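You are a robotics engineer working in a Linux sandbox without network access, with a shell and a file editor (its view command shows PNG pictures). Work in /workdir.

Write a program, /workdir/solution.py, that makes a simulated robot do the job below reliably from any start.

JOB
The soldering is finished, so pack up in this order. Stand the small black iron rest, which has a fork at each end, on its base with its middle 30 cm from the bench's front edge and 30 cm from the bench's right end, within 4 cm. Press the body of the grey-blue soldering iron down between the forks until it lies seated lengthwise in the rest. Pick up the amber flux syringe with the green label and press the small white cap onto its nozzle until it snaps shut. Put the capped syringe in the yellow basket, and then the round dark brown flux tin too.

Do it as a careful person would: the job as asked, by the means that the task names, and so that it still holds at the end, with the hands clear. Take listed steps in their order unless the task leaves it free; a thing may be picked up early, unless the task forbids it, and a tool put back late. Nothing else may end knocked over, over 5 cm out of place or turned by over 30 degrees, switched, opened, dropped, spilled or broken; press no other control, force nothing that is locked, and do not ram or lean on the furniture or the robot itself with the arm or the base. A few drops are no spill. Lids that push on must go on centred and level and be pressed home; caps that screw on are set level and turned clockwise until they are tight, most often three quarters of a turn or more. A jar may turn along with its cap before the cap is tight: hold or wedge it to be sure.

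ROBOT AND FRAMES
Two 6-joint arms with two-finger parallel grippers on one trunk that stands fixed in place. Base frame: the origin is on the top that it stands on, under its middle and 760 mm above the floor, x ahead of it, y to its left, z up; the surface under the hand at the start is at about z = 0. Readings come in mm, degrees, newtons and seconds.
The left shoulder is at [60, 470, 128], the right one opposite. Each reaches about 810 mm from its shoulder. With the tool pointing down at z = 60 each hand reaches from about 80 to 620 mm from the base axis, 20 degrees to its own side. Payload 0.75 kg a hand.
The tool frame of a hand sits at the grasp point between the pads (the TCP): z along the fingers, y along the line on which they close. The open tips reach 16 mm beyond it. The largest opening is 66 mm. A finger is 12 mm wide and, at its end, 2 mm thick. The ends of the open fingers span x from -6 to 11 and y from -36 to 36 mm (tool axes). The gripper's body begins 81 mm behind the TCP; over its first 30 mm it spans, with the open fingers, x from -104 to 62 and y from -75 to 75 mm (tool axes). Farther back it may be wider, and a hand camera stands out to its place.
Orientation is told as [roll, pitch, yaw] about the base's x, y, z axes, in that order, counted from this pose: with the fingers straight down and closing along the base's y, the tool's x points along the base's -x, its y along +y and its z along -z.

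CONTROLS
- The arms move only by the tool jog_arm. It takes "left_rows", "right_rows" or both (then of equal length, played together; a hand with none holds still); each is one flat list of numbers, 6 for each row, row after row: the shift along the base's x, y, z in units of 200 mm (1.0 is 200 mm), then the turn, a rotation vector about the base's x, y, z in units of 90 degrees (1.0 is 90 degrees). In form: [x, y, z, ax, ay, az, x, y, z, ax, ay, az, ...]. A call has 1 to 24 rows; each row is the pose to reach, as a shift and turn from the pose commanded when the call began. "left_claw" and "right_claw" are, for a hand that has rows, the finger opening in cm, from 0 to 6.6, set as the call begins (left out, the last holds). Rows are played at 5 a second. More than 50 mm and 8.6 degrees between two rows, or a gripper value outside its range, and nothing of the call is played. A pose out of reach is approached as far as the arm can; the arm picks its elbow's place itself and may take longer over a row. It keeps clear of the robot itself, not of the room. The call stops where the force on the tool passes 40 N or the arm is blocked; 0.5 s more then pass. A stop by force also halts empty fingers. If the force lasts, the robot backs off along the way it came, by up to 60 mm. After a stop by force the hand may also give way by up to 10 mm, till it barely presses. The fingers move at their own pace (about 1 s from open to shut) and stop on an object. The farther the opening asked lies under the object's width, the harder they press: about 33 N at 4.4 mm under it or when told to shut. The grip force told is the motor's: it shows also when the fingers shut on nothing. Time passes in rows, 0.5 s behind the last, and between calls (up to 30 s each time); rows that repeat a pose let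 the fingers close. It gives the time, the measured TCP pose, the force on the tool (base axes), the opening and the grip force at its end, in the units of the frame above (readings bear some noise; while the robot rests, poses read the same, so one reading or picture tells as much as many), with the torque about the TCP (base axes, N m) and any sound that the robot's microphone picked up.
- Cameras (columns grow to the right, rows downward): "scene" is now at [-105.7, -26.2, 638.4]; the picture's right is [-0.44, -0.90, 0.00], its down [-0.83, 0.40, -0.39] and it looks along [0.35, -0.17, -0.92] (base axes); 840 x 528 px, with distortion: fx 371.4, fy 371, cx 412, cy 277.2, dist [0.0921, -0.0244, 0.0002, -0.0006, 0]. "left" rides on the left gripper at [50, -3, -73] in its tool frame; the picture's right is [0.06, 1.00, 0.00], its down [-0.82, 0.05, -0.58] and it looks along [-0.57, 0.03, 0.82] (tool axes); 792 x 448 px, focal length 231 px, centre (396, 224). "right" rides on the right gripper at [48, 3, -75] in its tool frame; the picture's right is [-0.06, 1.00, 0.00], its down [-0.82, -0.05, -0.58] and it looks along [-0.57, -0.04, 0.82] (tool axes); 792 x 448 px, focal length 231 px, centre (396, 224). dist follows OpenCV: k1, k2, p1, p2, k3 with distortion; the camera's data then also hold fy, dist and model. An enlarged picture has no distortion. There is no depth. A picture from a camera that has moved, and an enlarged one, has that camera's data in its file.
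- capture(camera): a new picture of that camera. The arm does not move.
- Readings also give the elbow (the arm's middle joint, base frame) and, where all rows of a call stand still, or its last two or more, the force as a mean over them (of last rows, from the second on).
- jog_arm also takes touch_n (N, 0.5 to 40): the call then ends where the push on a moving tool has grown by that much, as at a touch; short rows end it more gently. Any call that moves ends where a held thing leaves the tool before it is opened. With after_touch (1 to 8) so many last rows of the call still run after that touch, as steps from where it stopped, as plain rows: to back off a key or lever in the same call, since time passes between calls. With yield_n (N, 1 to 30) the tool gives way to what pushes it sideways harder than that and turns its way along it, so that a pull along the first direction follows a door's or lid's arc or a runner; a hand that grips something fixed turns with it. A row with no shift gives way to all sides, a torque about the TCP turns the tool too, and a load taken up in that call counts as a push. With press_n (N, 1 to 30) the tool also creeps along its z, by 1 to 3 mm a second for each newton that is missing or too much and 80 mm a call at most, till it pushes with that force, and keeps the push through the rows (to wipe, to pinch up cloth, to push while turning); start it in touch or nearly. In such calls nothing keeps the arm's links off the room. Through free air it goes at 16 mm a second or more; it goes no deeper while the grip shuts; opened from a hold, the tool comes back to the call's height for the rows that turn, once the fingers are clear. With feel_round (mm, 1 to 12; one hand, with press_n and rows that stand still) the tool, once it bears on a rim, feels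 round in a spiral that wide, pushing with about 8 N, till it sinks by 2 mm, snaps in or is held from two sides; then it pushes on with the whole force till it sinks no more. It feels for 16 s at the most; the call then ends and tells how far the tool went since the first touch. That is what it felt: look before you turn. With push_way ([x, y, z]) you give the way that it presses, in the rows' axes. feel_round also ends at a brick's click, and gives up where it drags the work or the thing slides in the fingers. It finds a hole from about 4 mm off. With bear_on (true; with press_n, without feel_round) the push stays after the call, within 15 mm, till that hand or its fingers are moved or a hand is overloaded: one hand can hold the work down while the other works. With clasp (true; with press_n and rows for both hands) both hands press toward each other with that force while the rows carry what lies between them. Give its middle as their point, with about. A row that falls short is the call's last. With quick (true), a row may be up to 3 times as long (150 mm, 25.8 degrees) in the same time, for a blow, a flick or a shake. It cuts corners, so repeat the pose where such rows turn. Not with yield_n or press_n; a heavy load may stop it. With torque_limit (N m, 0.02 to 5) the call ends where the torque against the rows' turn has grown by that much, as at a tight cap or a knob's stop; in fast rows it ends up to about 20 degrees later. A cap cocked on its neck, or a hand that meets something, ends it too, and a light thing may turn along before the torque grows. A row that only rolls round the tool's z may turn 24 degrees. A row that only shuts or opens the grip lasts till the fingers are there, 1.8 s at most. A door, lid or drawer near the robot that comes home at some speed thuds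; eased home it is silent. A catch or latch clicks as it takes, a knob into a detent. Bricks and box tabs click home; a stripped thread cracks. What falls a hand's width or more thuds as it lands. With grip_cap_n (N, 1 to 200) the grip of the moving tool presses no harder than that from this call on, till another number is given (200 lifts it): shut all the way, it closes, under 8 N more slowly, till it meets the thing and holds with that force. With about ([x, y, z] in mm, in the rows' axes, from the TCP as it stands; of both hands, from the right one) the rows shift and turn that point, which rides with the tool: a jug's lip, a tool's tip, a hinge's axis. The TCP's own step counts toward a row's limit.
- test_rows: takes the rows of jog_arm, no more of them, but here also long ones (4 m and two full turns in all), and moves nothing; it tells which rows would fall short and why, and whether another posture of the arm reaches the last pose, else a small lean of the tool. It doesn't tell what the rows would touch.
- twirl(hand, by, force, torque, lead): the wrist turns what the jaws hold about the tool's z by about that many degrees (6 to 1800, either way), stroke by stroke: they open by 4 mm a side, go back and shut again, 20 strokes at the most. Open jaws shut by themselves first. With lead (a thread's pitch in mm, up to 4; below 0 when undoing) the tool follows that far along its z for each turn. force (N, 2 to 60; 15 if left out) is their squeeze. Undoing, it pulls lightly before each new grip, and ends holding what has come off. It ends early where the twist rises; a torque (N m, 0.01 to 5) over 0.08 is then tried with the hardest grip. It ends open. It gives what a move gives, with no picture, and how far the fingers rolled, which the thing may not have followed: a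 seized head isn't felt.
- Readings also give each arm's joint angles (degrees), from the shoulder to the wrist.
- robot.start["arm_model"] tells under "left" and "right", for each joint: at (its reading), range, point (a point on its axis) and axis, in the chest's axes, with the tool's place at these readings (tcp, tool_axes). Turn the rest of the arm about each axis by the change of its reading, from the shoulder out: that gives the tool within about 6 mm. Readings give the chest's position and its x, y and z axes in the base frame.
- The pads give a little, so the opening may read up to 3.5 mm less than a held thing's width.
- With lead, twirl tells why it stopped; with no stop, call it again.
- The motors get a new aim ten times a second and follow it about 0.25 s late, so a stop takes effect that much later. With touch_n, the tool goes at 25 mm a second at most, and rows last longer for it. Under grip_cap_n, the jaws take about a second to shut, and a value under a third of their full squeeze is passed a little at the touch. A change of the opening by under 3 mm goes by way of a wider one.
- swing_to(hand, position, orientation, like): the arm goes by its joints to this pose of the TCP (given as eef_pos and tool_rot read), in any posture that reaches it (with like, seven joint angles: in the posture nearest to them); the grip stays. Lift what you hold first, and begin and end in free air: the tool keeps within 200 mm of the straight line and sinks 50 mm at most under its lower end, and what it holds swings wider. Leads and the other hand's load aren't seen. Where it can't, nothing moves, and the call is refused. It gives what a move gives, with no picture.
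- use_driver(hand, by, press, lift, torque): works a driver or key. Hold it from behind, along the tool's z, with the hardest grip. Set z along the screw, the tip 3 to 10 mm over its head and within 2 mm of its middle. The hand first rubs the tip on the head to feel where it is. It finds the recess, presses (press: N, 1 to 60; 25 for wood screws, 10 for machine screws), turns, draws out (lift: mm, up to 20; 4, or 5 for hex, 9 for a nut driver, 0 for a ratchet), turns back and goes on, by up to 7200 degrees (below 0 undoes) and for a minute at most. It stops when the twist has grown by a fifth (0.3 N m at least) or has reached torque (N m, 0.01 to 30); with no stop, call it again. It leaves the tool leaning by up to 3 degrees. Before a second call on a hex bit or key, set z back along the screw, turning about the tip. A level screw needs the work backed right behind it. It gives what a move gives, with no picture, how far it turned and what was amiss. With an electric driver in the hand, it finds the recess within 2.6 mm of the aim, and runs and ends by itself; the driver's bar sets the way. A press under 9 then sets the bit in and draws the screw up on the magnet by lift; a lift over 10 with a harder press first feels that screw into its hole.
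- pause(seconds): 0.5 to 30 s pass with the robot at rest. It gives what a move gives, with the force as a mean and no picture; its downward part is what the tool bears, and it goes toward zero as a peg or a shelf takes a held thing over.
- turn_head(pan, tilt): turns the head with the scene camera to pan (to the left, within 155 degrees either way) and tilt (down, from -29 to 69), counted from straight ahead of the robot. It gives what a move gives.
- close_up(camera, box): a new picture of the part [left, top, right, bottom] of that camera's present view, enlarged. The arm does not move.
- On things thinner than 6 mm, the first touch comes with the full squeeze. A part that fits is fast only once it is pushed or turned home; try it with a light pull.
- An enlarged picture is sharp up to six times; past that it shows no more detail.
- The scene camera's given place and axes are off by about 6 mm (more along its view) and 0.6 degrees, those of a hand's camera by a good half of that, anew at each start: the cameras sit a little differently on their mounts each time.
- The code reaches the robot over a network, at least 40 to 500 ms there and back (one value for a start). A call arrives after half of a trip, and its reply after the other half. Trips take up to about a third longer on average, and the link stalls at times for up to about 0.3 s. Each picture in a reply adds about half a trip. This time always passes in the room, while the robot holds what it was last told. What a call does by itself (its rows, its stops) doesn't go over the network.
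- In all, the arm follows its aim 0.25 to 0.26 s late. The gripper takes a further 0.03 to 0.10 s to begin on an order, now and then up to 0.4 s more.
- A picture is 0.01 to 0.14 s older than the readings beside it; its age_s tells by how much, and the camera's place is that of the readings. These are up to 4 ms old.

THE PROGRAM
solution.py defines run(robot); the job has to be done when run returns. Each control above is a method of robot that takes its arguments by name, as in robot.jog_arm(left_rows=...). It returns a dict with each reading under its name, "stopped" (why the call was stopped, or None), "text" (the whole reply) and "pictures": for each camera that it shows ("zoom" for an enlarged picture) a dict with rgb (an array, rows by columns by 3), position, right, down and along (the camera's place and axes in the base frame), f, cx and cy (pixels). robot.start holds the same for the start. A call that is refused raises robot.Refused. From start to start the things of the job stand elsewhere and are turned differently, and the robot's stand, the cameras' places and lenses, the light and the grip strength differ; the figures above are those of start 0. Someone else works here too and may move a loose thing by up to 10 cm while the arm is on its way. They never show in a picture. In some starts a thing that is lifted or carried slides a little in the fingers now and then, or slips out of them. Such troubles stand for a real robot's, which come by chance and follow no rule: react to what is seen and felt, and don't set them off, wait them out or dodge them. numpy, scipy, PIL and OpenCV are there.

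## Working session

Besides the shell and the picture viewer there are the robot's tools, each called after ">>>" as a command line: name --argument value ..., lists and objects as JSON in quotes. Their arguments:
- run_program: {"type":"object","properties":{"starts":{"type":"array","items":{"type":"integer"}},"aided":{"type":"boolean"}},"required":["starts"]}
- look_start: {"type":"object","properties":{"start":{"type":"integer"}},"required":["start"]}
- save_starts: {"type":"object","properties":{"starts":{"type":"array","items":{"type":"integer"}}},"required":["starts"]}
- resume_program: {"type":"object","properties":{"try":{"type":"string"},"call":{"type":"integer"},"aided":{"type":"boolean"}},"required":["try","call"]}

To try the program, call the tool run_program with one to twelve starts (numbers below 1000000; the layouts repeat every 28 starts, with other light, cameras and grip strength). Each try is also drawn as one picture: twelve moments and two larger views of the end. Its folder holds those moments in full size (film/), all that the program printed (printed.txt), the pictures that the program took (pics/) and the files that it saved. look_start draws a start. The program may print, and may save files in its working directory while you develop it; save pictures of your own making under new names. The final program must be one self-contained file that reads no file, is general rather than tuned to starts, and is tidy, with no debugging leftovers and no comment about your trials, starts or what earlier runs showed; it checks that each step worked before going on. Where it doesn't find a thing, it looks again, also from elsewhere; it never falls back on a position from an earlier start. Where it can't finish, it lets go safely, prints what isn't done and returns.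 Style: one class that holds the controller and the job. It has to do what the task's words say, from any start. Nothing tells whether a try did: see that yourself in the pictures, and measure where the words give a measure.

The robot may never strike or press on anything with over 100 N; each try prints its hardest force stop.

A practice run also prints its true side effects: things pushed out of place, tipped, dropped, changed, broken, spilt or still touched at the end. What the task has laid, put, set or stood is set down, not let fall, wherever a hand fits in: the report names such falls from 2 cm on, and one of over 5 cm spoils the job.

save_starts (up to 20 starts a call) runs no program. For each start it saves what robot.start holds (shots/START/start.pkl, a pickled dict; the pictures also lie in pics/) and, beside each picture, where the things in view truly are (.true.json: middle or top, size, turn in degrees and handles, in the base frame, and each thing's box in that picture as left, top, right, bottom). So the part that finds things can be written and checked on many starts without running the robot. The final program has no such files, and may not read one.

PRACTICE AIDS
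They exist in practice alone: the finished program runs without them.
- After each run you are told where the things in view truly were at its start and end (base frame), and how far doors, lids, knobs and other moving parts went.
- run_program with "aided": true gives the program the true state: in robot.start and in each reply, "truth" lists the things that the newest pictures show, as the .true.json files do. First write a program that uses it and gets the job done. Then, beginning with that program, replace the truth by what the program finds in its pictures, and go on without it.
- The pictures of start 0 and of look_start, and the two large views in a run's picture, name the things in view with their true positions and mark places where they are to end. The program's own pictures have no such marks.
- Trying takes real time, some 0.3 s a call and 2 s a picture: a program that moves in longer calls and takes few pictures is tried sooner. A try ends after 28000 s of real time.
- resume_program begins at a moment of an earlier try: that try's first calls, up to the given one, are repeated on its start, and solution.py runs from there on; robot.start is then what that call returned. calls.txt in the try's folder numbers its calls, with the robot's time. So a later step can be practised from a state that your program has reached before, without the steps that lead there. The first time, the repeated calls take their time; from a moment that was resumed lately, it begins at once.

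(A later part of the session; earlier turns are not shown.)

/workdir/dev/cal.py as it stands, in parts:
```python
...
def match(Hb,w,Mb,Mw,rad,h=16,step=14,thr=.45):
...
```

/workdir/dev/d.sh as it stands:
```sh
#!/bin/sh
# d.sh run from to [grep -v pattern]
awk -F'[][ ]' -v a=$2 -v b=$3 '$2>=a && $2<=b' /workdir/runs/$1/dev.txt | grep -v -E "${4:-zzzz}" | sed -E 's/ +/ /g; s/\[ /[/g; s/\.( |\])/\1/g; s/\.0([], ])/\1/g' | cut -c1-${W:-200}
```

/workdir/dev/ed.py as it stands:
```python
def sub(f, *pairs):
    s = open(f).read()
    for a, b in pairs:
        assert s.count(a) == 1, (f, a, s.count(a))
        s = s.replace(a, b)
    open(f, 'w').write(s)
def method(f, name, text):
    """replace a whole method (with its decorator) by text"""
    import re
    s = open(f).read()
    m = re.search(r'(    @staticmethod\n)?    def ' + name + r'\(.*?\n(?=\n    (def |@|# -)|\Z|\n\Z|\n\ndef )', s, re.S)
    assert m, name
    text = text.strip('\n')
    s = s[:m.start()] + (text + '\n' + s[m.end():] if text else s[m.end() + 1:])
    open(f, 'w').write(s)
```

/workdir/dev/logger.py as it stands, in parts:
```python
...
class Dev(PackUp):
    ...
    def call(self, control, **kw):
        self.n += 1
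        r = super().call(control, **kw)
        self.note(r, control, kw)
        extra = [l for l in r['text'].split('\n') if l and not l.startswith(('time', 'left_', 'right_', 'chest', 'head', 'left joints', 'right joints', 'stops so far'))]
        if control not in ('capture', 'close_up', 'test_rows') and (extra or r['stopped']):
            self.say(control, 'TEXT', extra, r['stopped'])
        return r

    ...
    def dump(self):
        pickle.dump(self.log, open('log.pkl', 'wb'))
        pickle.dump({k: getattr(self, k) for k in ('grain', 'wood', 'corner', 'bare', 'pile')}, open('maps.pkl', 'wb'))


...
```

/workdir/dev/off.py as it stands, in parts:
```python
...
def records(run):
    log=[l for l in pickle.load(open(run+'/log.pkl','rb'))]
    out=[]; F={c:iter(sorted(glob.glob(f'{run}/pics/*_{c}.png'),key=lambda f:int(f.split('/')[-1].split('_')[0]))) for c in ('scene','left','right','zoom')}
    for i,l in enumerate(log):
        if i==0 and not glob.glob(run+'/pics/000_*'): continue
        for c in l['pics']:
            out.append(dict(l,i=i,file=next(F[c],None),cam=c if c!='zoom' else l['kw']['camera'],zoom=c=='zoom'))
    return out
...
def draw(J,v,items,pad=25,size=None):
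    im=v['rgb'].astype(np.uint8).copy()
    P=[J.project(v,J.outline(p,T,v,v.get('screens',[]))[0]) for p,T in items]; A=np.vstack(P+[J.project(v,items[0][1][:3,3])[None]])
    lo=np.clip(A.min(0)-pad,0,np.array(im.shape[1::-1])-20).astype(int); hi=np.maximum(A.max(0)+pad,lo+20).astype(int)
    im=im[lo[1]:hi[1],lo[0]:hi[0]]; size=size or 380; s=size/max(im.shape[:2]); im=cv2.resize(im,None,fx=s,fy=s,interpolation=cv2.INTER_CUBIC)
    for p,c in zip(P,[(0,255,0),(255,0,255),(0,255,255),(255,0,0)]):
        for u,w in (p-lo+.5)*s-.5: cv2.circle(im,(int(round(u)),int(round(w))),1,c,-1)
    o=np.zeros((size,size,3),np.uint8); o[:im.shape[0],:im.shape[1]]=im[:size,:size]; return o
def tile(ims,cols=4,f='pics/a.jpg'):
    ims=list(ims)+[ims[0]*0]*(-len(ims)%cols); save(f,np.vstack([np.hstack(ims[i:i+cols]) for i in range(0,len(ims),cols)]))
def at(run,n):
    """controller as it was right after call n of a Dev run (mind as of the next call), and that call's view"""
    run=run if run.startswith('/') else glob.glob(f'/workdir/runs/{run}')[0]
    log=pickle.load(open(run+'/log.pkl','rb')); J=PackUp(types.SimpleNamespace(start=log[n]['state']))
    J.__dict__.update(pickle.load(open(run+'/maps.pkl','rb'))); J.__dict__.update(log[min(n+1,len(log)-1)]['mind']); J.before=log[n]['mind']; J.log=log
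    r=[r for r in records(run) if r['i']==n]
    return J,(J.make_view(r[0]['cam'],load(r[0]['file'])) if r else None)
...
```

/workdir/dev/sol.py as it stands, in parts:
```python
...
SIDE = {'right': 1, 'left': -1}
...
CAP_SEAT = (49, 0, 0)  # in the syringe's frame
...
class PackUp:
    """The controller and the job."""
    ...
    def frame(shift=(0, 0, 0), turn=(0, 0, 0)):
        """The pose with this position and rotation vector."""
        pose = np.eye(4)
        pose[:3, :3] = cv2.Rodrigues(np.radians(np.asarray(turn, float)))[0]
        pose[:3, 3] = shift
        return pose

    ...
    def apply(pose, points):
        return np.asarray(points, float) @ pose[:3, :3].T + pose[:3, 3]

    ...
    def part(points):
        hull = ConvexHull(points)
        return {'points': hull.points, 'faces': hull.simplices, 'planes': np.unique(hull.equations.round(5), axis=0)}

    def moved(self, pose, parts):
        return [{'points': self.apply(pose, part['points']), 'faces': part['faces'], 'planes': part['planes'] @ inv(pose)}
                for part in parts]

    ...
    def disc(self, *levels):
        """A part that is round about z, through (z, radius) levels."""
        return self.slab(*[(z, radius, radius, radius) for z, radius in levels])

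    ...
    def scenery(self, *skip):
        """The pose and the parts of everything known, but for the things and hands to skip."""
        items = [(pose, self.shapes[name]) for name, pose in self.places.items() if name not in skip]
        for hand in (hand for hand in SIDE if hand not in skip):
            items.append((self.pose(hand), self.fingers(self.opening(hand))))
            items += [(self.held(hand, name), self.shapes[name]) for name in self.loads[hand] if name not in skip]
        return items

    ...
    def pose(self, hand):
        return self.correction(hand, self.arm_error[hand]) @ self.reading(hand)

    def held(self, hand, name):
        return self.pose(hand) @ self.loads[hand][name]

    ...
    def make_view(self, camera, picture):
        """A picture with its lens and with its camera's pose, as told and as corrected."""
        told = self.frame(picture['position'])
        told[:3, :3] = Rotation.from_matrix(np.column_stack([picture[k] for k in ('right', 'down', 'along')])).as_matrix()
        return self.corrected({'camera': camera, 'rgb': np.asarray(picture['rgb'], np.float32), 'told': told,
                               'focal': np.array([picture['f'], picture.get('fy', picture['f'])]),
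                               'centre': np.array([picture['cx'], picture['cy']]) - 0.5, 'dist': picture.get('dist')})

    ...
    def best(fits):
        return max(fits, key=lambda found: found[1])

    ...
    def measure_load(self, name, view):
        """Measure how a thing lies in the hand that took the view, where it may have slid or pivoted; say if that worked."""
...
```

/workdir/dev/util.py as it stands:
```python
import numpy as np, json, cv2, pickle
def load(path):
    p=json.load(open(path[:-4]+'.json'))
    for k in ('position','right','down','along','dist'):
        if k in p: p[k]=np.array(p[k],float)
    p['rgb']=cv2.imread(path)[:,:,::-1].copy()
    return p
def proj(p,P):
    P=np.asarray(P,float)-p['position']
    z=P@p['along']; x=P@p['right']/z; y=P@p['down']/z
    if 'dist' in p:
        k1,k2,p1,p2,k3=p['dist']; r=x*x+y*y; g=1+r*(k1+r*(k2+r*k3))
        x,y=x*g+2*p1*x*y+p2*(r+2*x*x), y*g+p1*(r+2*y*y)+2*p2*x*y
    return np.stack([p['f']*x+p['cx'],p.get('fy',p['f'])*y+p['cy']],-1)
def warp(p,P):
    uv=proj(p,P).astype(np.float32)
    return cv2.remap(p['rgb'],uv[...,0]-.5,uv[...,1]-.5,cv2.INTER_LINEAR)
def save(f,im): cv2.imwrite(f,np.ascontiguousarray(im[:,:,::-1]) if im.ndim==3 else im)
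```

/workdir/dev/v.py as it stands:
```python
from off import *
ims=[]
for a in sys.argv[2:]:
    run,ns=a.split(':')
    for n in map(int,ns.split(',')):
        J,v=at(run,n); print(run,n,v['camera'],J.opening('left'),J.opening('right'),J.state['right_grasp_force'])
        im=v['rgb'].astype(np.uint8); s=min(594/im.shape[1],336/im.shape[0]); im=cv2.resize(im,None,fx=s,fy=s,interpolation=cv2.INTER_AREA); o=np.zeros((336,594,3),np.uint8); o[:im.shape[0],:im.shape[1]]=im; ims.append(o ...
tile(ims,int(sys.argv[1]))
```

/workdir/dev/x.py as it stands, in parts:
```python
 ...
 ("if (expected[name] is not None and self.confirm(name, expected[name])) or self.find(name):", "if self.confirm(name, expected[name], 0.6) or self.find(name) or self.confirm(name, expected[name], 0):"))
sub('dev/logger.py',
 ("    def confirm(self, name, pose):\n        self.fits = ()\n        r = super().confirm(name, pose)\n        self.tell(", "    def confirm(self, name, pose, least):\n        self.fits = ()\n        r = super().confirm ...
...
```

```bash
cd /workdir && W=200 dev/d.sh 028_start36 640 716 'register' | tail -32; echo; W=250 dev/d.sh 028_start47 340 442 'register|spot|confirm' | head -70
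```

```text
[680 t1435] travel right [130.2 -65.7 46.2] rpy[180 0 -0] q [81 16 101 -0 63 -99] left [2 0 0.2 -0.1 -0.1 0.2]
[681 t1435] fit place tin q (0.71,) at [131 -65 6] moved [0.7 0.7 0.6 -0.1 0.3 0 ] err [0.8 -0.9 0.6] tilt 0
[682 t1439] slide right [1.1 1.7 -21.6] left [0.3 -1.1 -0.7 0.1 -0.1 -0.2] F [0, 3, 5.6] 
[683 t1439] fit place tin q (0.68,) at [129 -65 4] moved [-1.4 -0 -1.8 0.2 -0.5 -0 ] err [-0.6 -0.9 -1.1] tilt 0
[684 t1442] slide right [-1.1 -1.1 -24.3] left [0.6 0.9 0.4 0.1 -0.2 -0.2] F [0.6, 1.9, 5] 
[685 t1443] claw right 0 -> 51.6 28 at [129.4 -66.8 -0.8]
[686 t1446] slide right [0 0 22] left [0.4 -1.1 -0.8 -0.3 0.2 0 ] F [0.3, 2.1, -8.3] 
[687 t1446] fit load tin q (18, 0.85, 0.85, 0.83) at [129 -64 26] moved [-0.2 -0.7 -0.6 -1 -0.9 0.1] err [-1.3 -1.3 -1.8] tilt 0
[689 t1452] claw left 30 -> 30 0.1 at [228.2 363.5 179.1]
[692 t1461] travel right [215 -120 40] rpy[180 45.4 -20 ] q [45 25 102 41 80 -132] left [-1.6 -0.6 1.1 -0 0.3 0.1]
[695 t1472] travel left [180.6 -105 82.4] rpy[134.3 0.4 70.3] q [93 40 67 -48 66 1] left [-0.2 -0.7 1.5 -0.4 0.2 0.2]
[696 t1472] fit load tin q (18, 0.85, 0.87, 0.86) at [218 -119 39] moved [-1.7 -0 -1.4 -1.1 -3.6 -0.1] err [-3.6 -0.1 -1.8] tilt 45
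[698 t1477] slide left [28.3 -11.7 -31.9] left [2 0.4 -1.6 0.2 -0.4 0.1] F [0.5, 16.8, 2.4] 
[699 t1479] slide left [2 0.4 -1.6] left [-1 -0 -0.3 0 0.4 -0.2] F [0.6, 14.5, 1.7] 
[700 t1481] claw left 0 -> 9.1 28.4 at [212.6 -116.7 50.2]
[701 t1482] claw right 66 -> 66 0.2 at [216.7 -118.3 36.6]
[702 t1485] slide right [30.1 -11 31.6] left [0.9 0.3 -0.2 -0.2 -0.4 -0.3] F [-1.7, -0.6, -7.8] 
[704 t1493] travel right [230 -360 178.2] rpy[-180 0 -147] q [33 -29 124 0 85 -0] left [-0.6 -0.4 -1 1 -0.4 -0.1]
[704 t1493] deepest tin 315 -15 [256.2 126.6 57.2] rpy[180 -10 -30] [261 131.2 45.4]
[707 t1517] travel left [225.6 126 171.2] rpy[180 -10 -30] q [68 -1 100 -6 73 -141] left [-1 -2.4 0.4 -0.4 0 0.2]
[708 t1517] fit load tin q (18, 0.54, 0.79, 0.58) at [224 145 160] moved [-8.7 11.1 1.1 11.2 13.2 -4.8] err [-5 16.2 3.6] tilt 91
[708 t1517] fit place basket q (0.53,) at [274 68 -0] moved [2 -2.8 -1.1 -0.2 -0 0.4] err [-1.2 -1.9 -0.2] tilt 0
[708 t1517] deepest tin 24 -15 [264.4 116 55.1] rpy[180 -20 -30] [262.2 130.6 42.5]
[709 t1522] travel left [233.7 115.5 169.1] rpy[180 -20 -30] q [71 -4 105 -15 64 -134] left [1.1 -1.3 0.1 -0.3 -0.1 0.2]
[710 t1524] slide left [5.7 -1.2 -17 ] left [-0.1 0.2 0.4 -0.1 0.2 0.2] F [-0.6, -1.3, 5.8] 
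[711 t1527] slide left [15.3 0.4 -56.6] left [-0.5 -1.1 -0.6 0.2 0.3 -0.1] F [0.8, -1.8, 6.4] 
[712 t1530] jog_arm TEXT ['heard: pop'] None
[712 t1530] slide left [10.2 -0.9 -40.5] left [-1.5 1.3 -2.8 0.4 -0.1 -0.1] F [-1.3, -0.8, 10.5] 
[713 t1532] slide left [-1.5 1.3 -2.8] left [-2.1 1.8 -2.4 0.5 0.3 0.1] F [3.9, -6.6, 13.8] 
[714 t1534] slide left [-2.1 1.8 -2.4] left [-0.6 1.3 -2 0.4 0.1 -0.5] F [4.4, -2.1, 11.3] 
[715 t1536] claw left 16 -> 15.8 0.1 at [260.1 118.8 50.1]
[716 t1540] slide left [-26.4 -3.4 119 ] left [3.4 -2.1 5.4 -1.2 -0.7 0.2] F [-0.1, -0.6, -9.7] 

[340 t648] fit place syringe q (0.66,) at [95 -149 42] moved [2.1 -0.2 -0.5 -0.2 -0.1 -0.5] err [-0.2 0.4 -1.1] tilt 0
[341 t652] slide left [3.9 -0.7 -25.4] left [0.3 1.2 0.5 -0 -0.2 -0.2] F [-8.1, 18.4, 2] 
[342 t652] fit place syringe q (0.58,) at [94 -149 41] moved [-1 -0.4 -0.7 0.2 -0.1 -3.1] err [-1.2 0 -1.8] tilt 0
[343 t655] slide left [-0.5 1.3 -22.2] left [-0.2 -0.3 -1.1 -0.1 0.4 0 ] F [-7.7, 16.5, 2] 
[344 t657] slide left [-0.2 -0.3 -1.1] left [-0.3 0.8 0 0.2 0.1 0.2] F [-6.5, 12.7, 3] 
[345 t659] claw left 0 -> 15.8 32.9 at [90.8 -152 62.7]
[346 t661] slide left [0 0 22] left [-1 0.6 1 0.1 0.1 -0.3] F [2.1, -7.3, -7.3] 
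[347 t661] fit load syringe q (18, 0.62, 0.63, 0.52) at [94 -152 59] moved [-1.1 -2.4 -3.1 1.8 -3.4 -1.1] err [-3.2 -1.9 -5.4] tilt 0
[349 t668] travel left [64.4 -170.1 89.7] rpy[-179.8 -64.2 -149.1] q [72 53 52 67 72 81] left [-1.2 2.1 -2.6 0.5 -0.1 -0.1]
[350 t668] fit load syringe q (18, 0.64, 0.66, 0.52) at [66 -172 68] moved [0.1 0.3 -0.5 -0 0.2 -0.5] err [-3.7 -1.3 -5.3] tilt 4
[351 t672] slide left [-1.5 2 -16.7] left [-0.1 -0.5 -0.4 -0.1 -0.2 0.1] F [-0.4, 4.6, 3.3] 
[352 t674] slide left [-0.1 -0.5 -9.4] left [-0.1 -0.8 1.1 -0.3 0.1 -0 ] F [-2.2, 8.6, 3.4] 
[358 t689] travel right [63.6 -169.3 115.2] rpy[-180 0 -148.8] q [89 -8 117 0 70 58] left [0 -2.3 0 -0.2 0.1 0.1]
[360 t693] slide right [-0.3 -1.4 -19.7] left [-1 -0.3 -0.8 0.2 0.4 -0.3] F [0.5, 1.2, 6.1] 
[364 t693] fit over nozzle cap q (0.57, 0.68, 0.64) at [63 -170 98] moved [-2 -1.4 1.2 0 0 0 ] err [-0.1 0.9 -1.6] tilt 0
[365 t697] slide right [1 1.3 -6.5] left [-0.3 -0.4 0.5 0.4 0.1 -0.3] F [0.6, 2.7, 6] 
[366 t699] slide right [-0.4 -0.3 -3.7] left [-0.2 -1.4 -1.5 -0.3 0.1 -0.3] F [1.5, 9.8, 13.7] 
[367 t716] jog_arm TEXT ['the right tool went since the first touch: [3, -1.6, -4]'] None
[368 t718] slide right [-0.1 0.5 10.6] left [-0.7 -0.9 9.9 1.8 0.3 -0.2] F [0.4, -17.8, 1.8] 
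[369 t720] slide right [-0.7 -0.9 9.9] left [-0.8 -0.6 9.6 1.5 0 -0.2] F [0.5, 14.2, 2.2] 
[370 t722] slide right [-0.8 -0.6 9.6] left [-0.2 0.3 1.2 0.1 0 -0.2] F [1, 11.7, -3.7] 
[374 t722] fit over nozzle cap q (0.57, 0.67, 0.57) at [64 -168 95] moved [-2.5 -0.2 0.1 0 0 0 ] err [-1.7 0.5 -5.3] tilt 4
[375 t726] slide right [1.2 0.2 -2.9] left [0.1 -1 -0.5 -0.3 -0.2 0.4] F [0.3, 1.2, 5.7] 
[376 t728] slide right [-0.1 -1.3 -4.5] left [-0.6 -1.3 -0.6 -0.5 0.2 0.1] F [0, 3.8, 10.6] 
[377 t745] jog_arm TEXT ['the right tool went since the first touch: [-4, -0.9, -2.4]'] None
[377 t745] TROUBLE the cap has not snapped on
[378 t748] slide right [-1.9 -2.9 33.2] left [-3.3 2.3 6.6 0.9 0.2 -0.4] F [0.3, 0.6, -9.9] 
[379 t750] slide left [-0.3 -0.9 25.4] left [0.5 -0.2 1.4 0.3 0.6 0 ] F [0.4, -3, -8.1] 
[381 t760] travel right [67 -248.7 27.5] rpy[-179.9 -0.1 121.6] q [88 -14 143 0 51 146] left [-1 1.1 -0.1 -0.2 0 0.3]
[382 t760] fit load cap180 q (6, 0.92, 0.93, 0.9) at [68 -250 31] moved [2.7 -4.6 -0.3 0 0 0 ] err [1.2 -1.1 -4.7] tilt 3
[383 t763] slide right [-3.2 5.1 -14.3] left [1.4 0.6 0.4 0.2 0.1 -0.2] F [1.2, -0.5, 5.6] 
[384 t766] slide right [1.4 0.6 -8.6] left [-0.2 -0.8 -0 -0.2 -0.1 0.3] F [0.3, 1.8, 8.2] 
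[387 t772] claw right 33 -> 33.5 0.1 at [64.9 -244 4.3]
[388 t774] slide right [0 0 45] left [0.6 0.4 1.1 0.2 -0.3 0 ] F [-1.1, 0.5, -10.5] 
[389 t774] fit place cap180 q (0.9,) at [65 -244 5] moved [-0.7 1 -0.5 -0.1 0 0 ] err [-0 0.1 -1 ] tilt 0
[391 t782] travel right [230 -360 178.2] rpy[-180 0 -147] q [33 -29 124 0 85 -0] left [-0.9 -0.5 -0.7 0.8 -1.7 -0.1]
[395 t795] travel left [78.2 -147.8 33.1] rpy[-178.2 25.9 118.4] q [92 42 64 -14 52 37] left [-0.2 -0.6 -3.6 0.3 0.1 0.2]
[396 t795] fit load syringe q (18, 0.6, 0.63, 0.62) at [90 -165 38] moved [-1.3 3.1 1.3 -1 -0.3 -0.5] err [1.3 -0.8 -2.2] tilt 89
[397 t800] slide left [-0.6 -5.2 -17.4] left [1.8 -1.2 0.8 -0.3 -0.4 -0.2] F [1.2, 21, -0.1] 
[398 t802] slide left [1.8 -1.2 -8.2] left [1.8 0.7 0.3 0.2 -0.4 0.1] F [-0.3, -1.4, 4.6] 
[401 t808] claw left 36 -> 35.6 0.1 at [80.8 -151.2 7.1]
[402 t810] slide left [0 0 45] left [0.9 0.8 1.3 0 0.1 0.2] F [-0.5, -0.5, -6.8] 
[403 t810] fit place syringe q (0.76,) at [91 -167 8] moved [-1.1 1.9 2.2 -0 -0 -0.4] err [-0.3 1 -0.5] tilt 90
[405 t820] travel left [230 360 178.2] rpy[180 0 147] q [33 -29 124 -0 85 -0] left [0.2 -0.4 -2.6 -0.4 -1 0 ]
[420 t830] claw right 33 -> 33.5 0.1 at [231.4 -359.8 182.6]
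[422 t838] travel right [63.5 -243.8 48.5] rpy[-180 45.2 1.3] q [56 3 135 37 76 -145] left [1.9 1.1 -0.9 1.3 -1.3 0.2]
[423 t838] fit place cap180 q (0.79,) at [64 -244 5] moved [-1.7 0.2 -0.2 -0 0 0 ] err [-1.4 0.4 -1.2] tilt 0
[424 t842] slide right [0 1.4 -23.8] left [-0.3 -1.2 -1.3 -0.4 0.1 -0.2] F [2.5, 1.8, 6.2] 
[425 t842] fit place cap180 q (0.82,) at [64 -243 5] moved [0.1 0.2 0.3 -0 0 0 ] err [-1.3 0.6 -0.9] tilt 0
[426 t845] slide right [-0.6 -1.3 -23 ] left [0.2 -0.4 0.5 0 0 0.2] F [4.5, 2.7, 8.7] 
[427 t846] claw right 0 -> 12.1 32.9 at [61.1 -244.2 3.2]
[428 t849] slide right [0 0 22] left [0.8 1.7 2.5 0 0.1 -0.7] F [-1.1, -1.4, -11.1] 
[429 t849] fit load cap180 q (6, 0.77, 0.78, 0.78) at [62 -246 25] moved [-0.4 -0.5 0.5 0 0 -0 ] err [-1.7 1.5 -0.9] tilt 0
[433 t860] travel right [67 -245.2 28.5] rpy[-179.9 -34.7 1.8] q [118 -1 140 -35 63 -41] left [0.4 0.4 0 -0.3 0.1 0.2]
[434 t860] fit load cap90 q (6, 0.59, 0.72, 0.72) at [68 -245 24] moved [2.3 0.1 -7.9 0 0 0 ] err [3.2 2.1 -9.5] tilt 80
[435 t863] slide right [-3.2 -0 -6.5] left [0.8 0.8 1.5 0.1 0 0 ] F [-1.2, 1, 7.4] 
[436 t865] slide right [0.8 0.8 -7.5] left [0.2 -0.9 -0.6 -0.1 -0.1 -0.3] F [-3.2, 2.3, 6.3] 
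[439 t870] claw right 33 -> 32.9 0 at [64.4 -245.4 13.2]
[440 t873] slide right [0 0 45] left [0.6 0.8 0 0.3 -0.1 0.2] F [2.3, 1.3, -11] 
[441 t873] TROUBLE the cap is not where it was
[441 t873] fit place cap90 q (0.21,) at [65 -246 6] moved [0 0 0 0 0 0] err [13.7 -0.7 -0.4] tilt 180
[442 t876] slide left [2.3 -2 -3 ] left [-0.7 -0.6 1.1 -0 0.2 0.2] F [9.1, -7, 4.3] 
```

```bash
cd /workdir && cat > dev/t54.py <<'E'
from off import *
import re
TRUE = {'rest': 'soldering iron rest', 'iron': 'cordless soldering iron', 'syringe': 'flux syringe', 'tin': 'burnt flux tin', 'basket': 'yellow basket', 'cap': 'syringe cap'}
D=[]
for run in sorted(glob.glob('runs/02[378]_*')):
    log=pickle.load(open(run+'/log.pkl','rb')); R={r['i']:r for r in records(run)}
    for l in list(l for l in open(run+'/dev.txt') if 'fit load' in l):
        m=re.match(r'\[(\d+) t\d+\]\s+fit load ([a-z]+)(\d*) ',l); n=int(m[1]); name=m[2]
        t=[t for t in log[n]['truth'] or [] if t['name']==TRUE[name]]
        if not t or n+1>=len(log): continue
        D.append(dict(run=run[5:],n=n,name=name,truth=t[0],state=log[n]['state'],before=log[n]['mind'],mind=log[n+1]['mind'],file=R[n]['file'],cam=R[n]['cam'],alltruth=log[n]['truth']))
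pickle.dump(D,open('dev/loads.pkl','wb')); print(len(D))
E
python dev/t54.py; cat > dev/ld.py <<'E'
from off import *
D=pickle.load(open('dev/loads.pkl','rb'))
def get(d):
    J=PackUp(types.SimpleNamespace(start=d['state'])); J.__dict__.update(pickle.loads(pickle.dumps(d['mind'])))
    if J.capped: J.shapes['syringe'] += J.moved(J.frame(CAP_SEAT, (0, 90, 0)), J.shapes['cap'])
    return J,J.make_view(d['cam'],load(d['file']))
def kind(d):
    t=d['truth']['tilt']
    if d['name']=='syringe': return 'capped' if d['mind']['capped'] else 'standing' if t<30 else 'syringe'
    if d['name']=='tin': return 'pinch' if d['cam']=='left' and d['state']['left_width']<20 else 'tin'
    return d['name']
E
cat > dev/t55.py <<'E'
from ld import *
import collections
E=collections.defaultdict(list)
for d in D:
    J=PackUp.__new__(PackUp); J.state=d['state']; J.__dict__.update(d['mind']); h=d['cam']; name=d['name']
    if name not in J.loads[h]: continue
    P=J.pose(h); e=[]
    for L in (d['before']['loads'],J.loads):
        mid=J.apply(P@L[h][name],{'iron': (29.8, 0, 0), 'rest': (0, 0, 14)}.get(name,(0,0,0)))
        e+=list(P[:3,:3].T@(mid-d['truth']['centre']))
    E[kind(d)].append(e)
    if kind(d)=='pinch': print(d['run'],d['n'],np.round(e,1),J.apply(inv(P),d['truth']['centre']))
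for k,e in E.items(): print(k,len(e),np.median(e,0),np.percentile(abs(e-np.median(e,0)),68,axis=0))
E
python dev/t55.py
```

```text
Traceback (most recent call last):
  File "/workdir/dev/t54.py", line 11, in <module>
    D.append(dict(run=run[5:],n=n,name=name,truth=t[0],state=log[n]['state'],before=log[n]['mind'],mind=log[n+1]['mind'],file=R[n]['file'],cam=R[n]['cam'],alltruth=log[n]['truth']))
                                                                                                                              ~^^^
KeyError: 265
Traceback (most recent call last):
  File "/workdir/dev/t55.py", line 1, in <module>
    from ld import *
  File "/workdir/dev/ld.py", line 2, in <module>
    D=pickle.load(open('dev/loads.pkl','rb'))
                  ~~~~^^^^^^^^^^^^^^^^^^^^^^
FileNotFoundError: [Errno 2] No such file or directory: 'dev/loads.pkl'
```

```bash
cd /workdir && sed -i "s/if not t or n+1>=len(log): continue/if not t or n+1>=len(log) or n not in R or R[n]['cam']=='scene' or (run.endswith('028_start52') and n>250): continue/" dev/t54.py && python - <<'E'
import sys; sys.path.insert(0,'dev')
from ed import *
sub('dev/logger.py',("        self.n += 1\n        r = super().call(control, **kw)\n","        r = super().call(control, **kw)\n        self.n += 1\n"))
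E
python dev/t54.py && python dev/t55.py
```

```text
543
023_start31 184 [ 1.  -2.7 -0.7  3.3  1.1 -2.5] [ 0.17 -0.24 13.3 ]
023_start34 184 [-3.8 -3.2 -0.9 -0.9  0.1 -1.6] [ 4.48  0.87 14.76]
023_start35 178 [-1.8  4.  -0.7 -4.3 10.3  5.5] [-0.98  0.9  12.87]
023_start37 179 [ 0.7 -4.1 -3.   2.3 -1.5 -3.6] [-1.05  0.98 15.7 ]
023_start38 210 [-0.  -0.  -5.8  1.3 -0.2 -5.4] [ 1.02  0.63 19.46]
023_start39 252 [ 0.6  1.1 -0.1  2.9 -1.2 -2.5] [-2.29  1.42 12.81]
023_start41 212 [-1.  -0.9 -1.8  0.3  1.  -2. ] [ 0.96 -1.13 16.1 ]
023_start42 268 [ 1.4 -3.5 -2.3  8.9  1.  -3.4] [-0.94 -0.14 16.71]
023_start44 174 [ 2.3  0.6 -1.4  2.5 -0.6 -0.4] [-1.91 -0.92 13.53]
023_start46 250 [ 1.   0.8  0.4  2.9  0.7 -1.5] [-1.72  1.09 13.06]
023_start5 223 [ 0.1  1.2 -1.3  2.1 -0.8 -3. ] [ 2.05 -0.26 15.02]
023_start5 245 [ 1.2 -0.7 -3.   3.  -1.  -3.7] [ 2.89 -0.33 15.03]
027_start30 507 [ 1.4  2.1 -3.3  3.8 -1.  -5.7] [-0.86 -0.05 15.81]
027_start43 493 [-2.7 -0.5 -1.1 -0.7  1.2 -4. ] [-0.18 -1.64 16.47]
027_start55 420 [-1.6 -1.9 -0.7 -0.1 -0.8 -2.3] [ 0.68  1.03 14.89]
028_start28 384 [-0.2 -5.   1.3  6.  -2.2  1. ] [ 0.24  0.85 12.02]
028_start33 484 [-0.   6.7 -1.7  0.7 -0.2 -1.3] [-0.53 -0.68 14.83]
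028_start36 708 [  1.   -6.2  -2.3 -11.7 -11.5  -5.6] [-1.17 -0.07 14.26]
028_start39 718 [-0.8 -0.8 -4.4  2.2 -2.3 -6.5] [ 2.64  0.93 16.39]
028_start48 339 [-2.4  1.2 -5.6  0.7 -2.2 -1.7] [ 4.58  0.32 19.79]
028_start50 485 [-2.6 -2.7 -1.8 -1.4  0.6 -4. ] [ 2.92 -1.66 14.75]
rest 61 [-0.28  0.2  -0.13 -0.45  0.14 -0.14] [1.03 1.23 0.53 0.92 1.19 0.43]
iron 109 [-1.32  0.05  1.99 -1.3   0.    2.25] [1.18 1.12 1.15 1.3  1.14 1.27]
cap 147 [-0.16 -0.23  0.16 -1.17 -0.22  1.46] [1.23 1.17 1.24 1.36 1.03 1.25]
syringe 85 [ 0.06  0.32  0.65 -0.14  0.51  0.9 ] [1.38 0.88 1.1  1.06 1.03 1.06]
standing 45 [ 0.79  0.62  0.88 -0.97  0.04  1.93] [1.61 1.07 1.3  1.66 0.95 1.54]
capped 26 [-1.15 -0.04  0.61 -0.28  0.02 -0.62] [1.92 1.1  2.08 1.4  0.92 1.47]
tin 49 [-0.5  -0.04  2.03 -0.69  0.12  1.8 ] [1.07 1.54 1.29 0.76 1.11 1.46]
pinch 21 [-0.01 -0.71 -1.7   2.07 -0.59 -2.54] [1.5  2.63 1.5  2.57 1.58 1.83]
```

```bash
cd /workdir && cat > dev/t56.py <<'E'
from ld import *
ims=[]
for d in [d for d in D if kind(d)=='pinch']:
    J,v=get(d); L=d['before']['loads']['left']['tin']
    N=J.frame((0,0,13),(-90*np.sign(L[1,2]),0,0)); J.loads['left']['tin']=N
    fit=J.fit; Q=[]; J.fit=lambda *a:(Q.append(fit(*a)),Q[-1])[1]
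    J.measure_load('tin',v)
    print(d['run'],d['n'],round(Q[0][1],2),round(max(q for _,q in Q),2),J.loads['left']['tin'][:3,3]-J.apply(inv(J.pose('left')),d['truth']['centre']))
    v['screens']=J.scenery('tin'); ims.append(draw(J,v,[(J.shapes['tin'],J.held('left','tin'))],size=360))
tile(ims[-10:],5)
E
python dev/t56.py
```

```text
023_start31 184 0.73 0.73 [ 1.79  1.48 -1.31]
023_start34 184 0.76 0.8 [-1.31 -0.53 -1.01]
023_start35 178 0.68 0.68 [ 0.26 -0.88 -3.27]
023_start37 179 0.69 0.71 [ 2.31 -1.14 -3.26]
023_start38 210 0.69 0.71 [-0.85 -0.33 -2.24]
023_start39 252 0.68 0.68 [ 3.13 -1.26 -2.76]
023_start41 212 0.72 0.77 [ 0.4   1.04 -1.76]
023_start42 268 0.74 0.75 [ 2.76  0.94 -1.82]
023_start44 174 0.66 0.68 [ 2.59 -0.63 -0.68]
023_start46 250 0.7 0.74 [ 3.41 -0.39 -1.77]
023_start5 223 0.73 0.73 [ 2.04 -0.79 -1.92]
023_start5 245 0.62 0.68 [ 1.25 -0.89 -5.73]
027_start30 507 0.72 0.75 [ 2.87 -0.9  -4.57]
027_start43 493 0.71 0.75 [-0.48  1.16 -4.85]
027_start55 420 0.65 0.68 [-0.23 -0.82 -2.56]
028_start28 384 0.62 0.64 [ 1.42 -0.01 -0.54]
028_start33 484 0.75 0.78 [ 0.79 -0.21 -1.8 ]
028_start36 708 0.72 0.72 [-0.7   1.36  0.58]
028_start39 718 0.77 0.79 [ 2.58 -2.09 -3.26]
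028_start48 339 0.73 0.77 [ 0.57 -2.73 -1.72]
028_start50 485 0.75 0.75 [-1.09  0.84 -3.63]
```

View /workdir/pics/a.jpg

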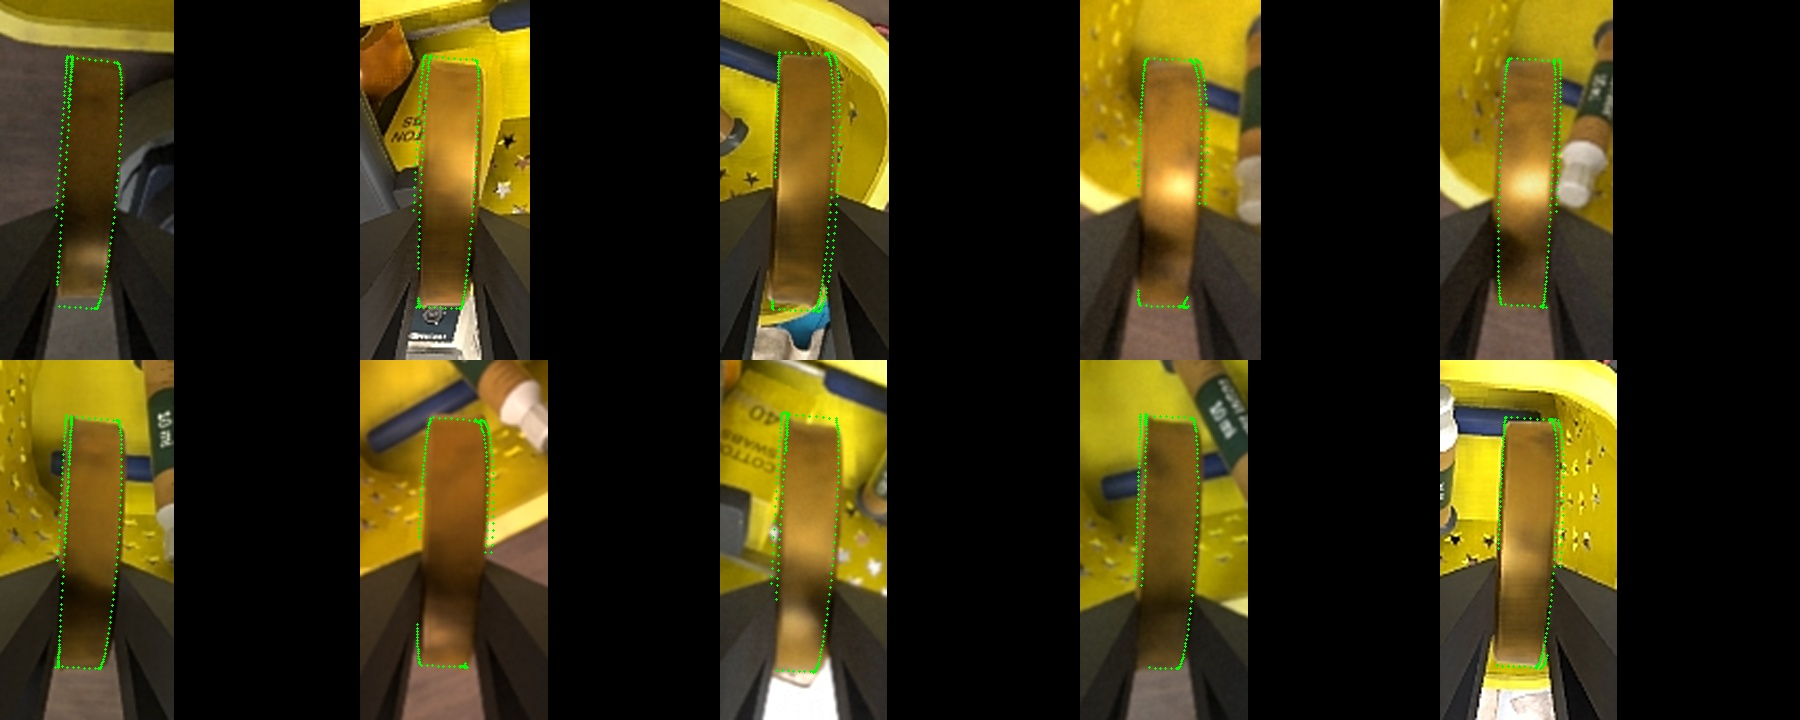

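```bash
cd /workdir && cat > dev/t57.py <<'E'
from ld import *
S=[(d,*get(d)) for d in D if kind(d)=='pinch']+[(d,*get(d)) for d in D if kind(d)=='tin'][::2]
J=S[0][1]
for label,shape in (('old',J.shapes['tin']),('thin',[J.disc((-5,26),(4.7,26)),J.disc((4.7,26.2),(5,26.2))]),('thin9.6',[J.disc((-4.8,26),(4.5,26)),J.disc((4.5,26.2),(4.8,26.2))]),('9.2',[J.disc((-4.6,26),(4.3,26)),J.disc((4.3,26),(4.6,26))])):
    E={'pinch':[],'tin':[]}
    for d,J,v in S:
        h=d['cam']; L=d['before']['loads'][h]['tin']
        if kind(d)=='pinch': L=J.frame((0,0,13),(-90*np.sign(L[1,2]),0,0))
        p,q=J.fit(J.moved(L,shape),J.pose(h),[v],(3,1.5,2,2,4,2),J.scenery('tin'))
        E[kind(d)].append([*J.pose(h)[:3,:3].T@((p@L)[:3,3]-d['truth']['centre']),q])
    for k,e in E.items(): print(label,k,np.median(e,0),np.std(e,0))
E
python dev/t57.py
cat > dev/t58.py <<'E'
from off import *
L=pickle.load(open('dev/caps.pkl','rb'))
S=[(tilt,c,*at(run,n)) for tilt,run,n,c in L[:30] if tilt!=90]
J=S[0][2]
def gon(*lv): return J.part([(r*np.cos(a),r*np.sin(a),z) for z,r in lv for a in np.radians(np.arange(0,360,36))])
for label,shape,yaw in (('old',J.shapes['cap'],0),('r6.2',[J.disc((-6,6.2),(5,6.2),(6,5.6))],0),('cyl6.1',[J.disc((-6,6.1),(6,6.1))],0),('both',[J.disc((-5.8,5.85),(-5,6.15),(5,6.15),(5.8,5.85))],0),('gon',[gon((-6,6.4),(5,6.4),(6,5.8))],12),('gon2',[gon((-5.7,6.35),(5.7,6.35))],12)):
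    E={0:[],180:[]}
    for tilt,c,J,v in S:
        p,q=J.fit(shape,J.frame((*c[:2],6)),[v],(3,3,0,0,0,yaw),[])
        E[tilt].append(q)
    print(label,*[(k,np.percentile(e,(0,50,100))) for k,e in E.items()])
E
python dev/t58.py
```

```text
old pinch [ 1.25 -0.53 -1.92  0.72] [1.48 1.1  1.49 0.04]
old tin [-0.35  0.01  1.82  0.82] [0.85 0.87 1.39 0.03]
thin pinch [ 1.23 -0.45 -2.34  0.75] [1.64 1.15 1.91 0.04]
thin tin [-0.59  0.08  1.72  0.81] [0.81 0.92 1.23 0.03]
thin9.6 pinch [ 1.27 -0.4  -2.    0.75] [1.43 1.15 1.62 0.05]
thin9.6 tin [-0.54  0.07  1.54  0.8 ] [0.8  0.91 1.32 0.03]
9.2 pinch [ 1.92 -0.47 -3.33  0.73] [1.89 1.04 1.73 0.05]
9.2 tin [-0.44  0.09  1.21  0.83] [0.83 0.85 1.37 0.04]
old (0, array([0.76, 0.78, 0.85])) (180, array([0.73, 0.8 , 0.89]))
r6.2 (0, array([0.74, 0.77, 0.83])) (180, array([0.73, 0.79, 0.86]))
cyl6.1 (0, array([0.68, 0.71, 0.79])) (180, array([0.65, 0.72, 0.8 ]))
both (0, array([0.8 , 0.84, 0.91])) (180, array([0.77, 0.84, 0.93]))
gon (0, array([0.75, 0.81, 0.85])) (180, array([0.81, 0.83, 0.88]))
gon2 (0, array([0.76, 0.8 , 0.83])) (180, array([0.74, 0.81, 0.86]))
```

```bash
cd /workdir && W=200 dev/d.sh 028_start47 526 560 'register|spot' | head -20; python dev/v.py 3 028_start47:434,441,531,538,558,561
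```

```text
[526 t1060] jog_arm TEXT ['the right tool went since the first touch: [-3.2, 0.1, -1.5]'] None
[526 t1060] TROUBLE the cap has not snapped on
[527 t1062] slide right [-5.5 -5.5 28.8] left [1.7 -3.7 6.1 1 -0.4 -0.2] F [1.1, 0.1, -9.2] 
[528 t1065] slide left [-3.8 -4.4 21.7] left [-1 -1.9 4 -0.3 -0.2 0 ] F [1.5, -4.5, -7.3] 
[530 t1072] travel right [17.2 -164.9 28.7] rpy[179.5 0.2 -120.1] q [97 2 125 0 53 37] left [-1 1.6 -0.6 0.2 -0.1 -0.1]
[531 t1072] fit load cap180 q (6, 0.75, 0.81, 0.8) at [20 -165 30] moved [3.6 7.2 -1.4 -0 -0 0 ] err [1.8 3.1 -6 ] tilt 175
[532 t1075] slide right [-4.8 -5.1 -13 ] left [0.8 -0.7 -1.5 -0 -0 -0.2] F [0.8, 2.1, 6.3] 
[533 t1078] slide right [0.8 -0.7 -10.5] left [0.2 -0.8 0.2 -0.4 0 0.3] F [-1.1, 1.2, 7.6] 
[536 t1083] claw right 33 -> 33.5 0.1 at [15 -173.5 5.4]
[537 t1086] slide right [0 0 45] left [0.3 1.5 1.4 0.3 -0.4 0 ] F [-0.1, -0.2, -9.3] 
[538 t1086] TROUBLE the cap is not where it was
[538 t1086] fit place cap180 q (0.46,) at [16 -171 4] moved [0 0 0 0 0 0] err [2.4 -2.4 -3.7] tilt 134
[540 t1094] travel right [230 -360 178.2] rpy[-180 0 -147] q [33 -29 124 0 85 -0] left [0.5 0.8 -0 0.1 -0.6 -0 ]
[544 t1108] travel left [76.3 -143.8 32.1] rpy[-179.3 26.3 117.8] q [93 41 65 -16 51 38] left [-0 -4 3.2 -0.6 0.2 0.1]
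[545 t1108] fit load syringe q (18, 0.66, 0.67, 0.66) at [92 -164 30] moved [-0.3 1 -0.3 -3.2 -1.6 -0.1] err [2.2 -3.3 -4.5] tilt 89
[546 t1112] slide left [-2.2 -5.6 -8.9] left [1.7 1.4 -2.1 0.5 -0.6 0 ] F [-0.6, 20.2, -0.6] 
[547 t1114] slide left [1.7 1.4 -11.1] left [-1.8 0 1.3 -0.2 0.5 0 ] F [0.7, 1.3, 3.9] 
[550 t1120] claw left 36 -> 35.6 0 at [78.2 -145.2 9.8]
[551 t1122] slide left [0 0 45] left [1.7 2.1 -1.5 0.2 -0.5 -0.3] F [-0.9, -1.7, -7.5] 
[552 t1122] fit place syringe q (0.72,) at [89 -167 8] moved [-2.6 3.7 2.6 -0 -0 0 ] err [0.3 1.2 -0.5] tilt 90
028_start47 434 right 35.6 12.1 33.1
028_start47 441 right 35.6 32.9 0.0
028_start47 531 right 15.8 11.5 33.1
028_start47 538 right 15.8 33.5 0.2
028_start47 558 scene 35.6 33.5 0.0
028_start47 561 scene 35.6 33.5 0.0
```

View /workdir/pics/a.jpg

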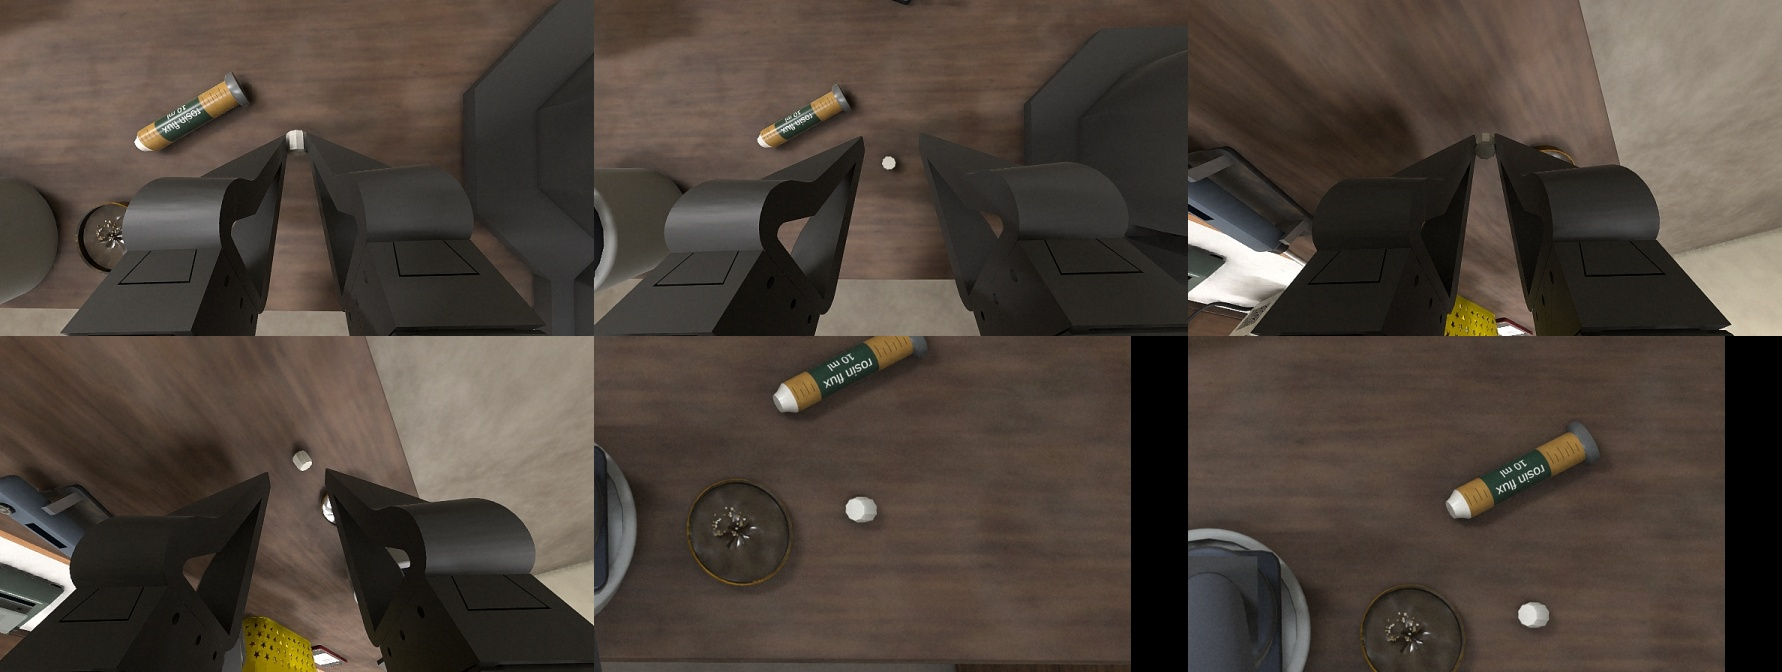

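```bash
cd /workdir && cat > dev/t59.py <<'E'
from off import *
import re
D=[]
for run in sorted(glob.glob('runs/02[378]_*')):
    log=pickle.load(open(run+'/log.pkl','rb')); R={r['i']:r for r in records(run)}; k=0
    for n in R:
        if R[n]['zoom'] and R[n]['cam']=='left' and n-2 in R and R[n-2]['zoom'] and R[n-2]['cam']=='right' and k<5:
            T={t['name']:t for i in range(n-3,n+1) for t in log[i]['truth'] or []}
            if 'flux syringe' in T and 'syringe cap' in T:
                k+=1; D.append(dict(run=run[5:],n=n,T=T,state=log[n]['state'],mind=log[n]['mind'],files=[R[n-2]['file'],R[n]['file']]))
pickle.dump(D,open('dev/noz.pkl','wb')); print(len(D))
E
python dev/t59.py; cat > dev/t60.py <<'E'
from off import *
D=pickle.load(open('dev/noz.pkl','rb')); E=[]
for d in D:
    J=PackUp(types.SimpleNamespace(start=d['state'])); J.__dict__.update(d['mind'])
    V=[J.make_view(h,load(f)) for h,f in zip(SIDE,d['files'])]; out=[]
    true=np.subtract(d['T']['syringe cap']['centre'],d['T']['flux syringe']['centre'])
    for mode in (2,4,'joint'):
        s=J.held('left','syringe'); views=[]; qs=[]
        if mode=='joint':
            s,q=J.best(J.fit(J.shapes['syringe'],s,V,(4,4,4,0,0,0),J.scenery('syringe')) for _ in range(1))
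        for v in V:
            seen,q=J.fit(J.shapes['syringe'],s,[v],(*[1.5 if mode=='joint' else mode]*3,0,0,0),J.scenery('syringe')); qs.append(q)
            views.append({**v,'pose':s@inv(seen)@v['pose']})
        cap,q=J.fit(J.shapes['cap'],J.held('right','cap'),views,(*[3 if mode==4 else 2]*3,0,0,0),J.scenery('cap'))
        out+=[*J.pose('right')[:3,:3].T@(cap[:3,3]-s[:3,3]-true),qs[0]*10,q*10]
    E.append(out)
    if abs(np.reshape(out,(3,5))[:,:3]).max()>3: print(d['run'],d['n'],d['T']['flux syringe']['tilt'],np.round(out,1))
print(np.mean(E,0)); print(np.std(E,0))
E
python dev/t60.py
```

```text
47
023_start35 121 3 [-3.4 -0.9 -5.1  6.   7.  -3.4 -0.2 -5.   6.1  6.7 -0.9 -0.3 -3.   6.1  8.3]
027_start28 239 4 [1.2 0.2 3.1 5.6 7.9 1.2 0.2 3.1 5.7 7.9 1.1 0.3 3.6 5.6 8.3]
027_start28 369 4 [ 1.4 -0.8  3.3  5.2  7.5  1.5 -0.9  4.4  5.3  7.4 -2.8  0.2 -1.2  3.9  6.6]
027_start36 562 4 [-3.1 -0.4 -0.5  6.4  5.9  0.5  1.5  4.7  6.4  6.5  1.4  1.6  3.8  6.4  7.6]
028_start39 340 4 [-0.7  0.1 -3.5  5.7  7.4 -3.6  0.1 -6.   5.9  6.   0.7  0.1 -2.3  5.7  8. ]
028_start39 349 1 [-4.3 -0.5 -3.8  6.9  6.5  1.1 -0.5 -0.7  7.   7.7  1.  -0.4 -0.6  6.9  7.7]
028_start47 364 3 [-2.7  0.  -4.8  5.8  6.1 -2.9 -0.1 -5.2  5.9  6.2  0.6 -0.1 -2.   5.6  7.1]
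028_start47 374 2 [-2.6  0.3  0.1  5.7  5.7 -5.3 -0.6 -4.1  5.8  5.6  5.   0.4  5.3  5.8  5.3]
028_start47 511 3 [-3.4  0.1 -3.9  6.   7.2 -3.6  0.3 -4.   6.2  7.3 -0.6  0.4 -1.9  6.1  8.6]
028_start47 857 3 [ 1.8 -0.1  1.3  6.1  5.5 -1.   0.2 -0.5  6.3  4.9  3.   0.9 -1.   6.   5.1]
[-0.18  0.02 -1.11  6.78  7.55 -0.19  0.06 -1.16  6.82  7.46  0.47  0.15 -0.59  6.73  7.73]
[1.46 0.42 1.6  0.69 0.73 1.55 0.47 1.94 0.65 0.77 1.21 0.48 1.55 0.77 0.72]
```

```bash
cd /workdir && cat > dev/t58.py <<'E'
from off import *
L=pickle.load(open('dev/caps.pkl','rb'))
L=[(180,'028_start47',n,np.array([13,-169,6])) for n in (558,561,565,569)]+L[:24:2]
S=[(tilt,c,*at(run,n)) for tilt,run,n,c in L if tilt!=90]
J=S[0][2]; print([t for t in J.log[557]['truth'] if 'cap' in t['name']]); c=[t for t in J.log[557]['truth'] if 'cap' in t['name']][0]['centre']
S=[(t,np.array(c) if i<4 else cc,J,v) for i,(t,cc,J,v) in enumerate(S)]
ims=[]
for label,shape in (('old',J.shapes['cap']),('flip',J.moved(J.frame(turn=(180,0,0)),J.shapes['cap'])),*[(f'both{a} {b} {h}',[J.disc((-h,b),(-5,a),(5,a),(h,b))]) for a,b,h in product((5.9,6.05,6.2),(5.4,5.65,5.9),(5.7,6))]):
    E=[]
    for tilt,c,J,v in S:
        p,q=J.fit(shape,J.frame((*c[:2],6)),[v],(3,3,0,0,0,0),[]); E.append(q)
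        if label=='flip' and len(ims)<4: ims.append(draw(J,v,[(shape,p)],pad=8))
    print(label,np.round(E[:4],2),np.percentile(E[4:],(0,50,100)))
tile(ims)
E
python dev/t58.py
```

```text
[]Traceback (most recent call last):
  File "/workdir/dev/t58.py", line 5, in <module>
    J=S[0][2]; print([t for t in J.log[557]['truth'] if 'cap' in t['name']]); c=[t for t in J.log[557]['truth'] if 'cap' in t['name']][0]['centre']
                                                                                ~~~~~~~~~~~~~~~~~~~~~~~~~~~~~~~~~~~~~~~~~~~~~~~~~~~~~~^^^
IndexError: list index out of range
```

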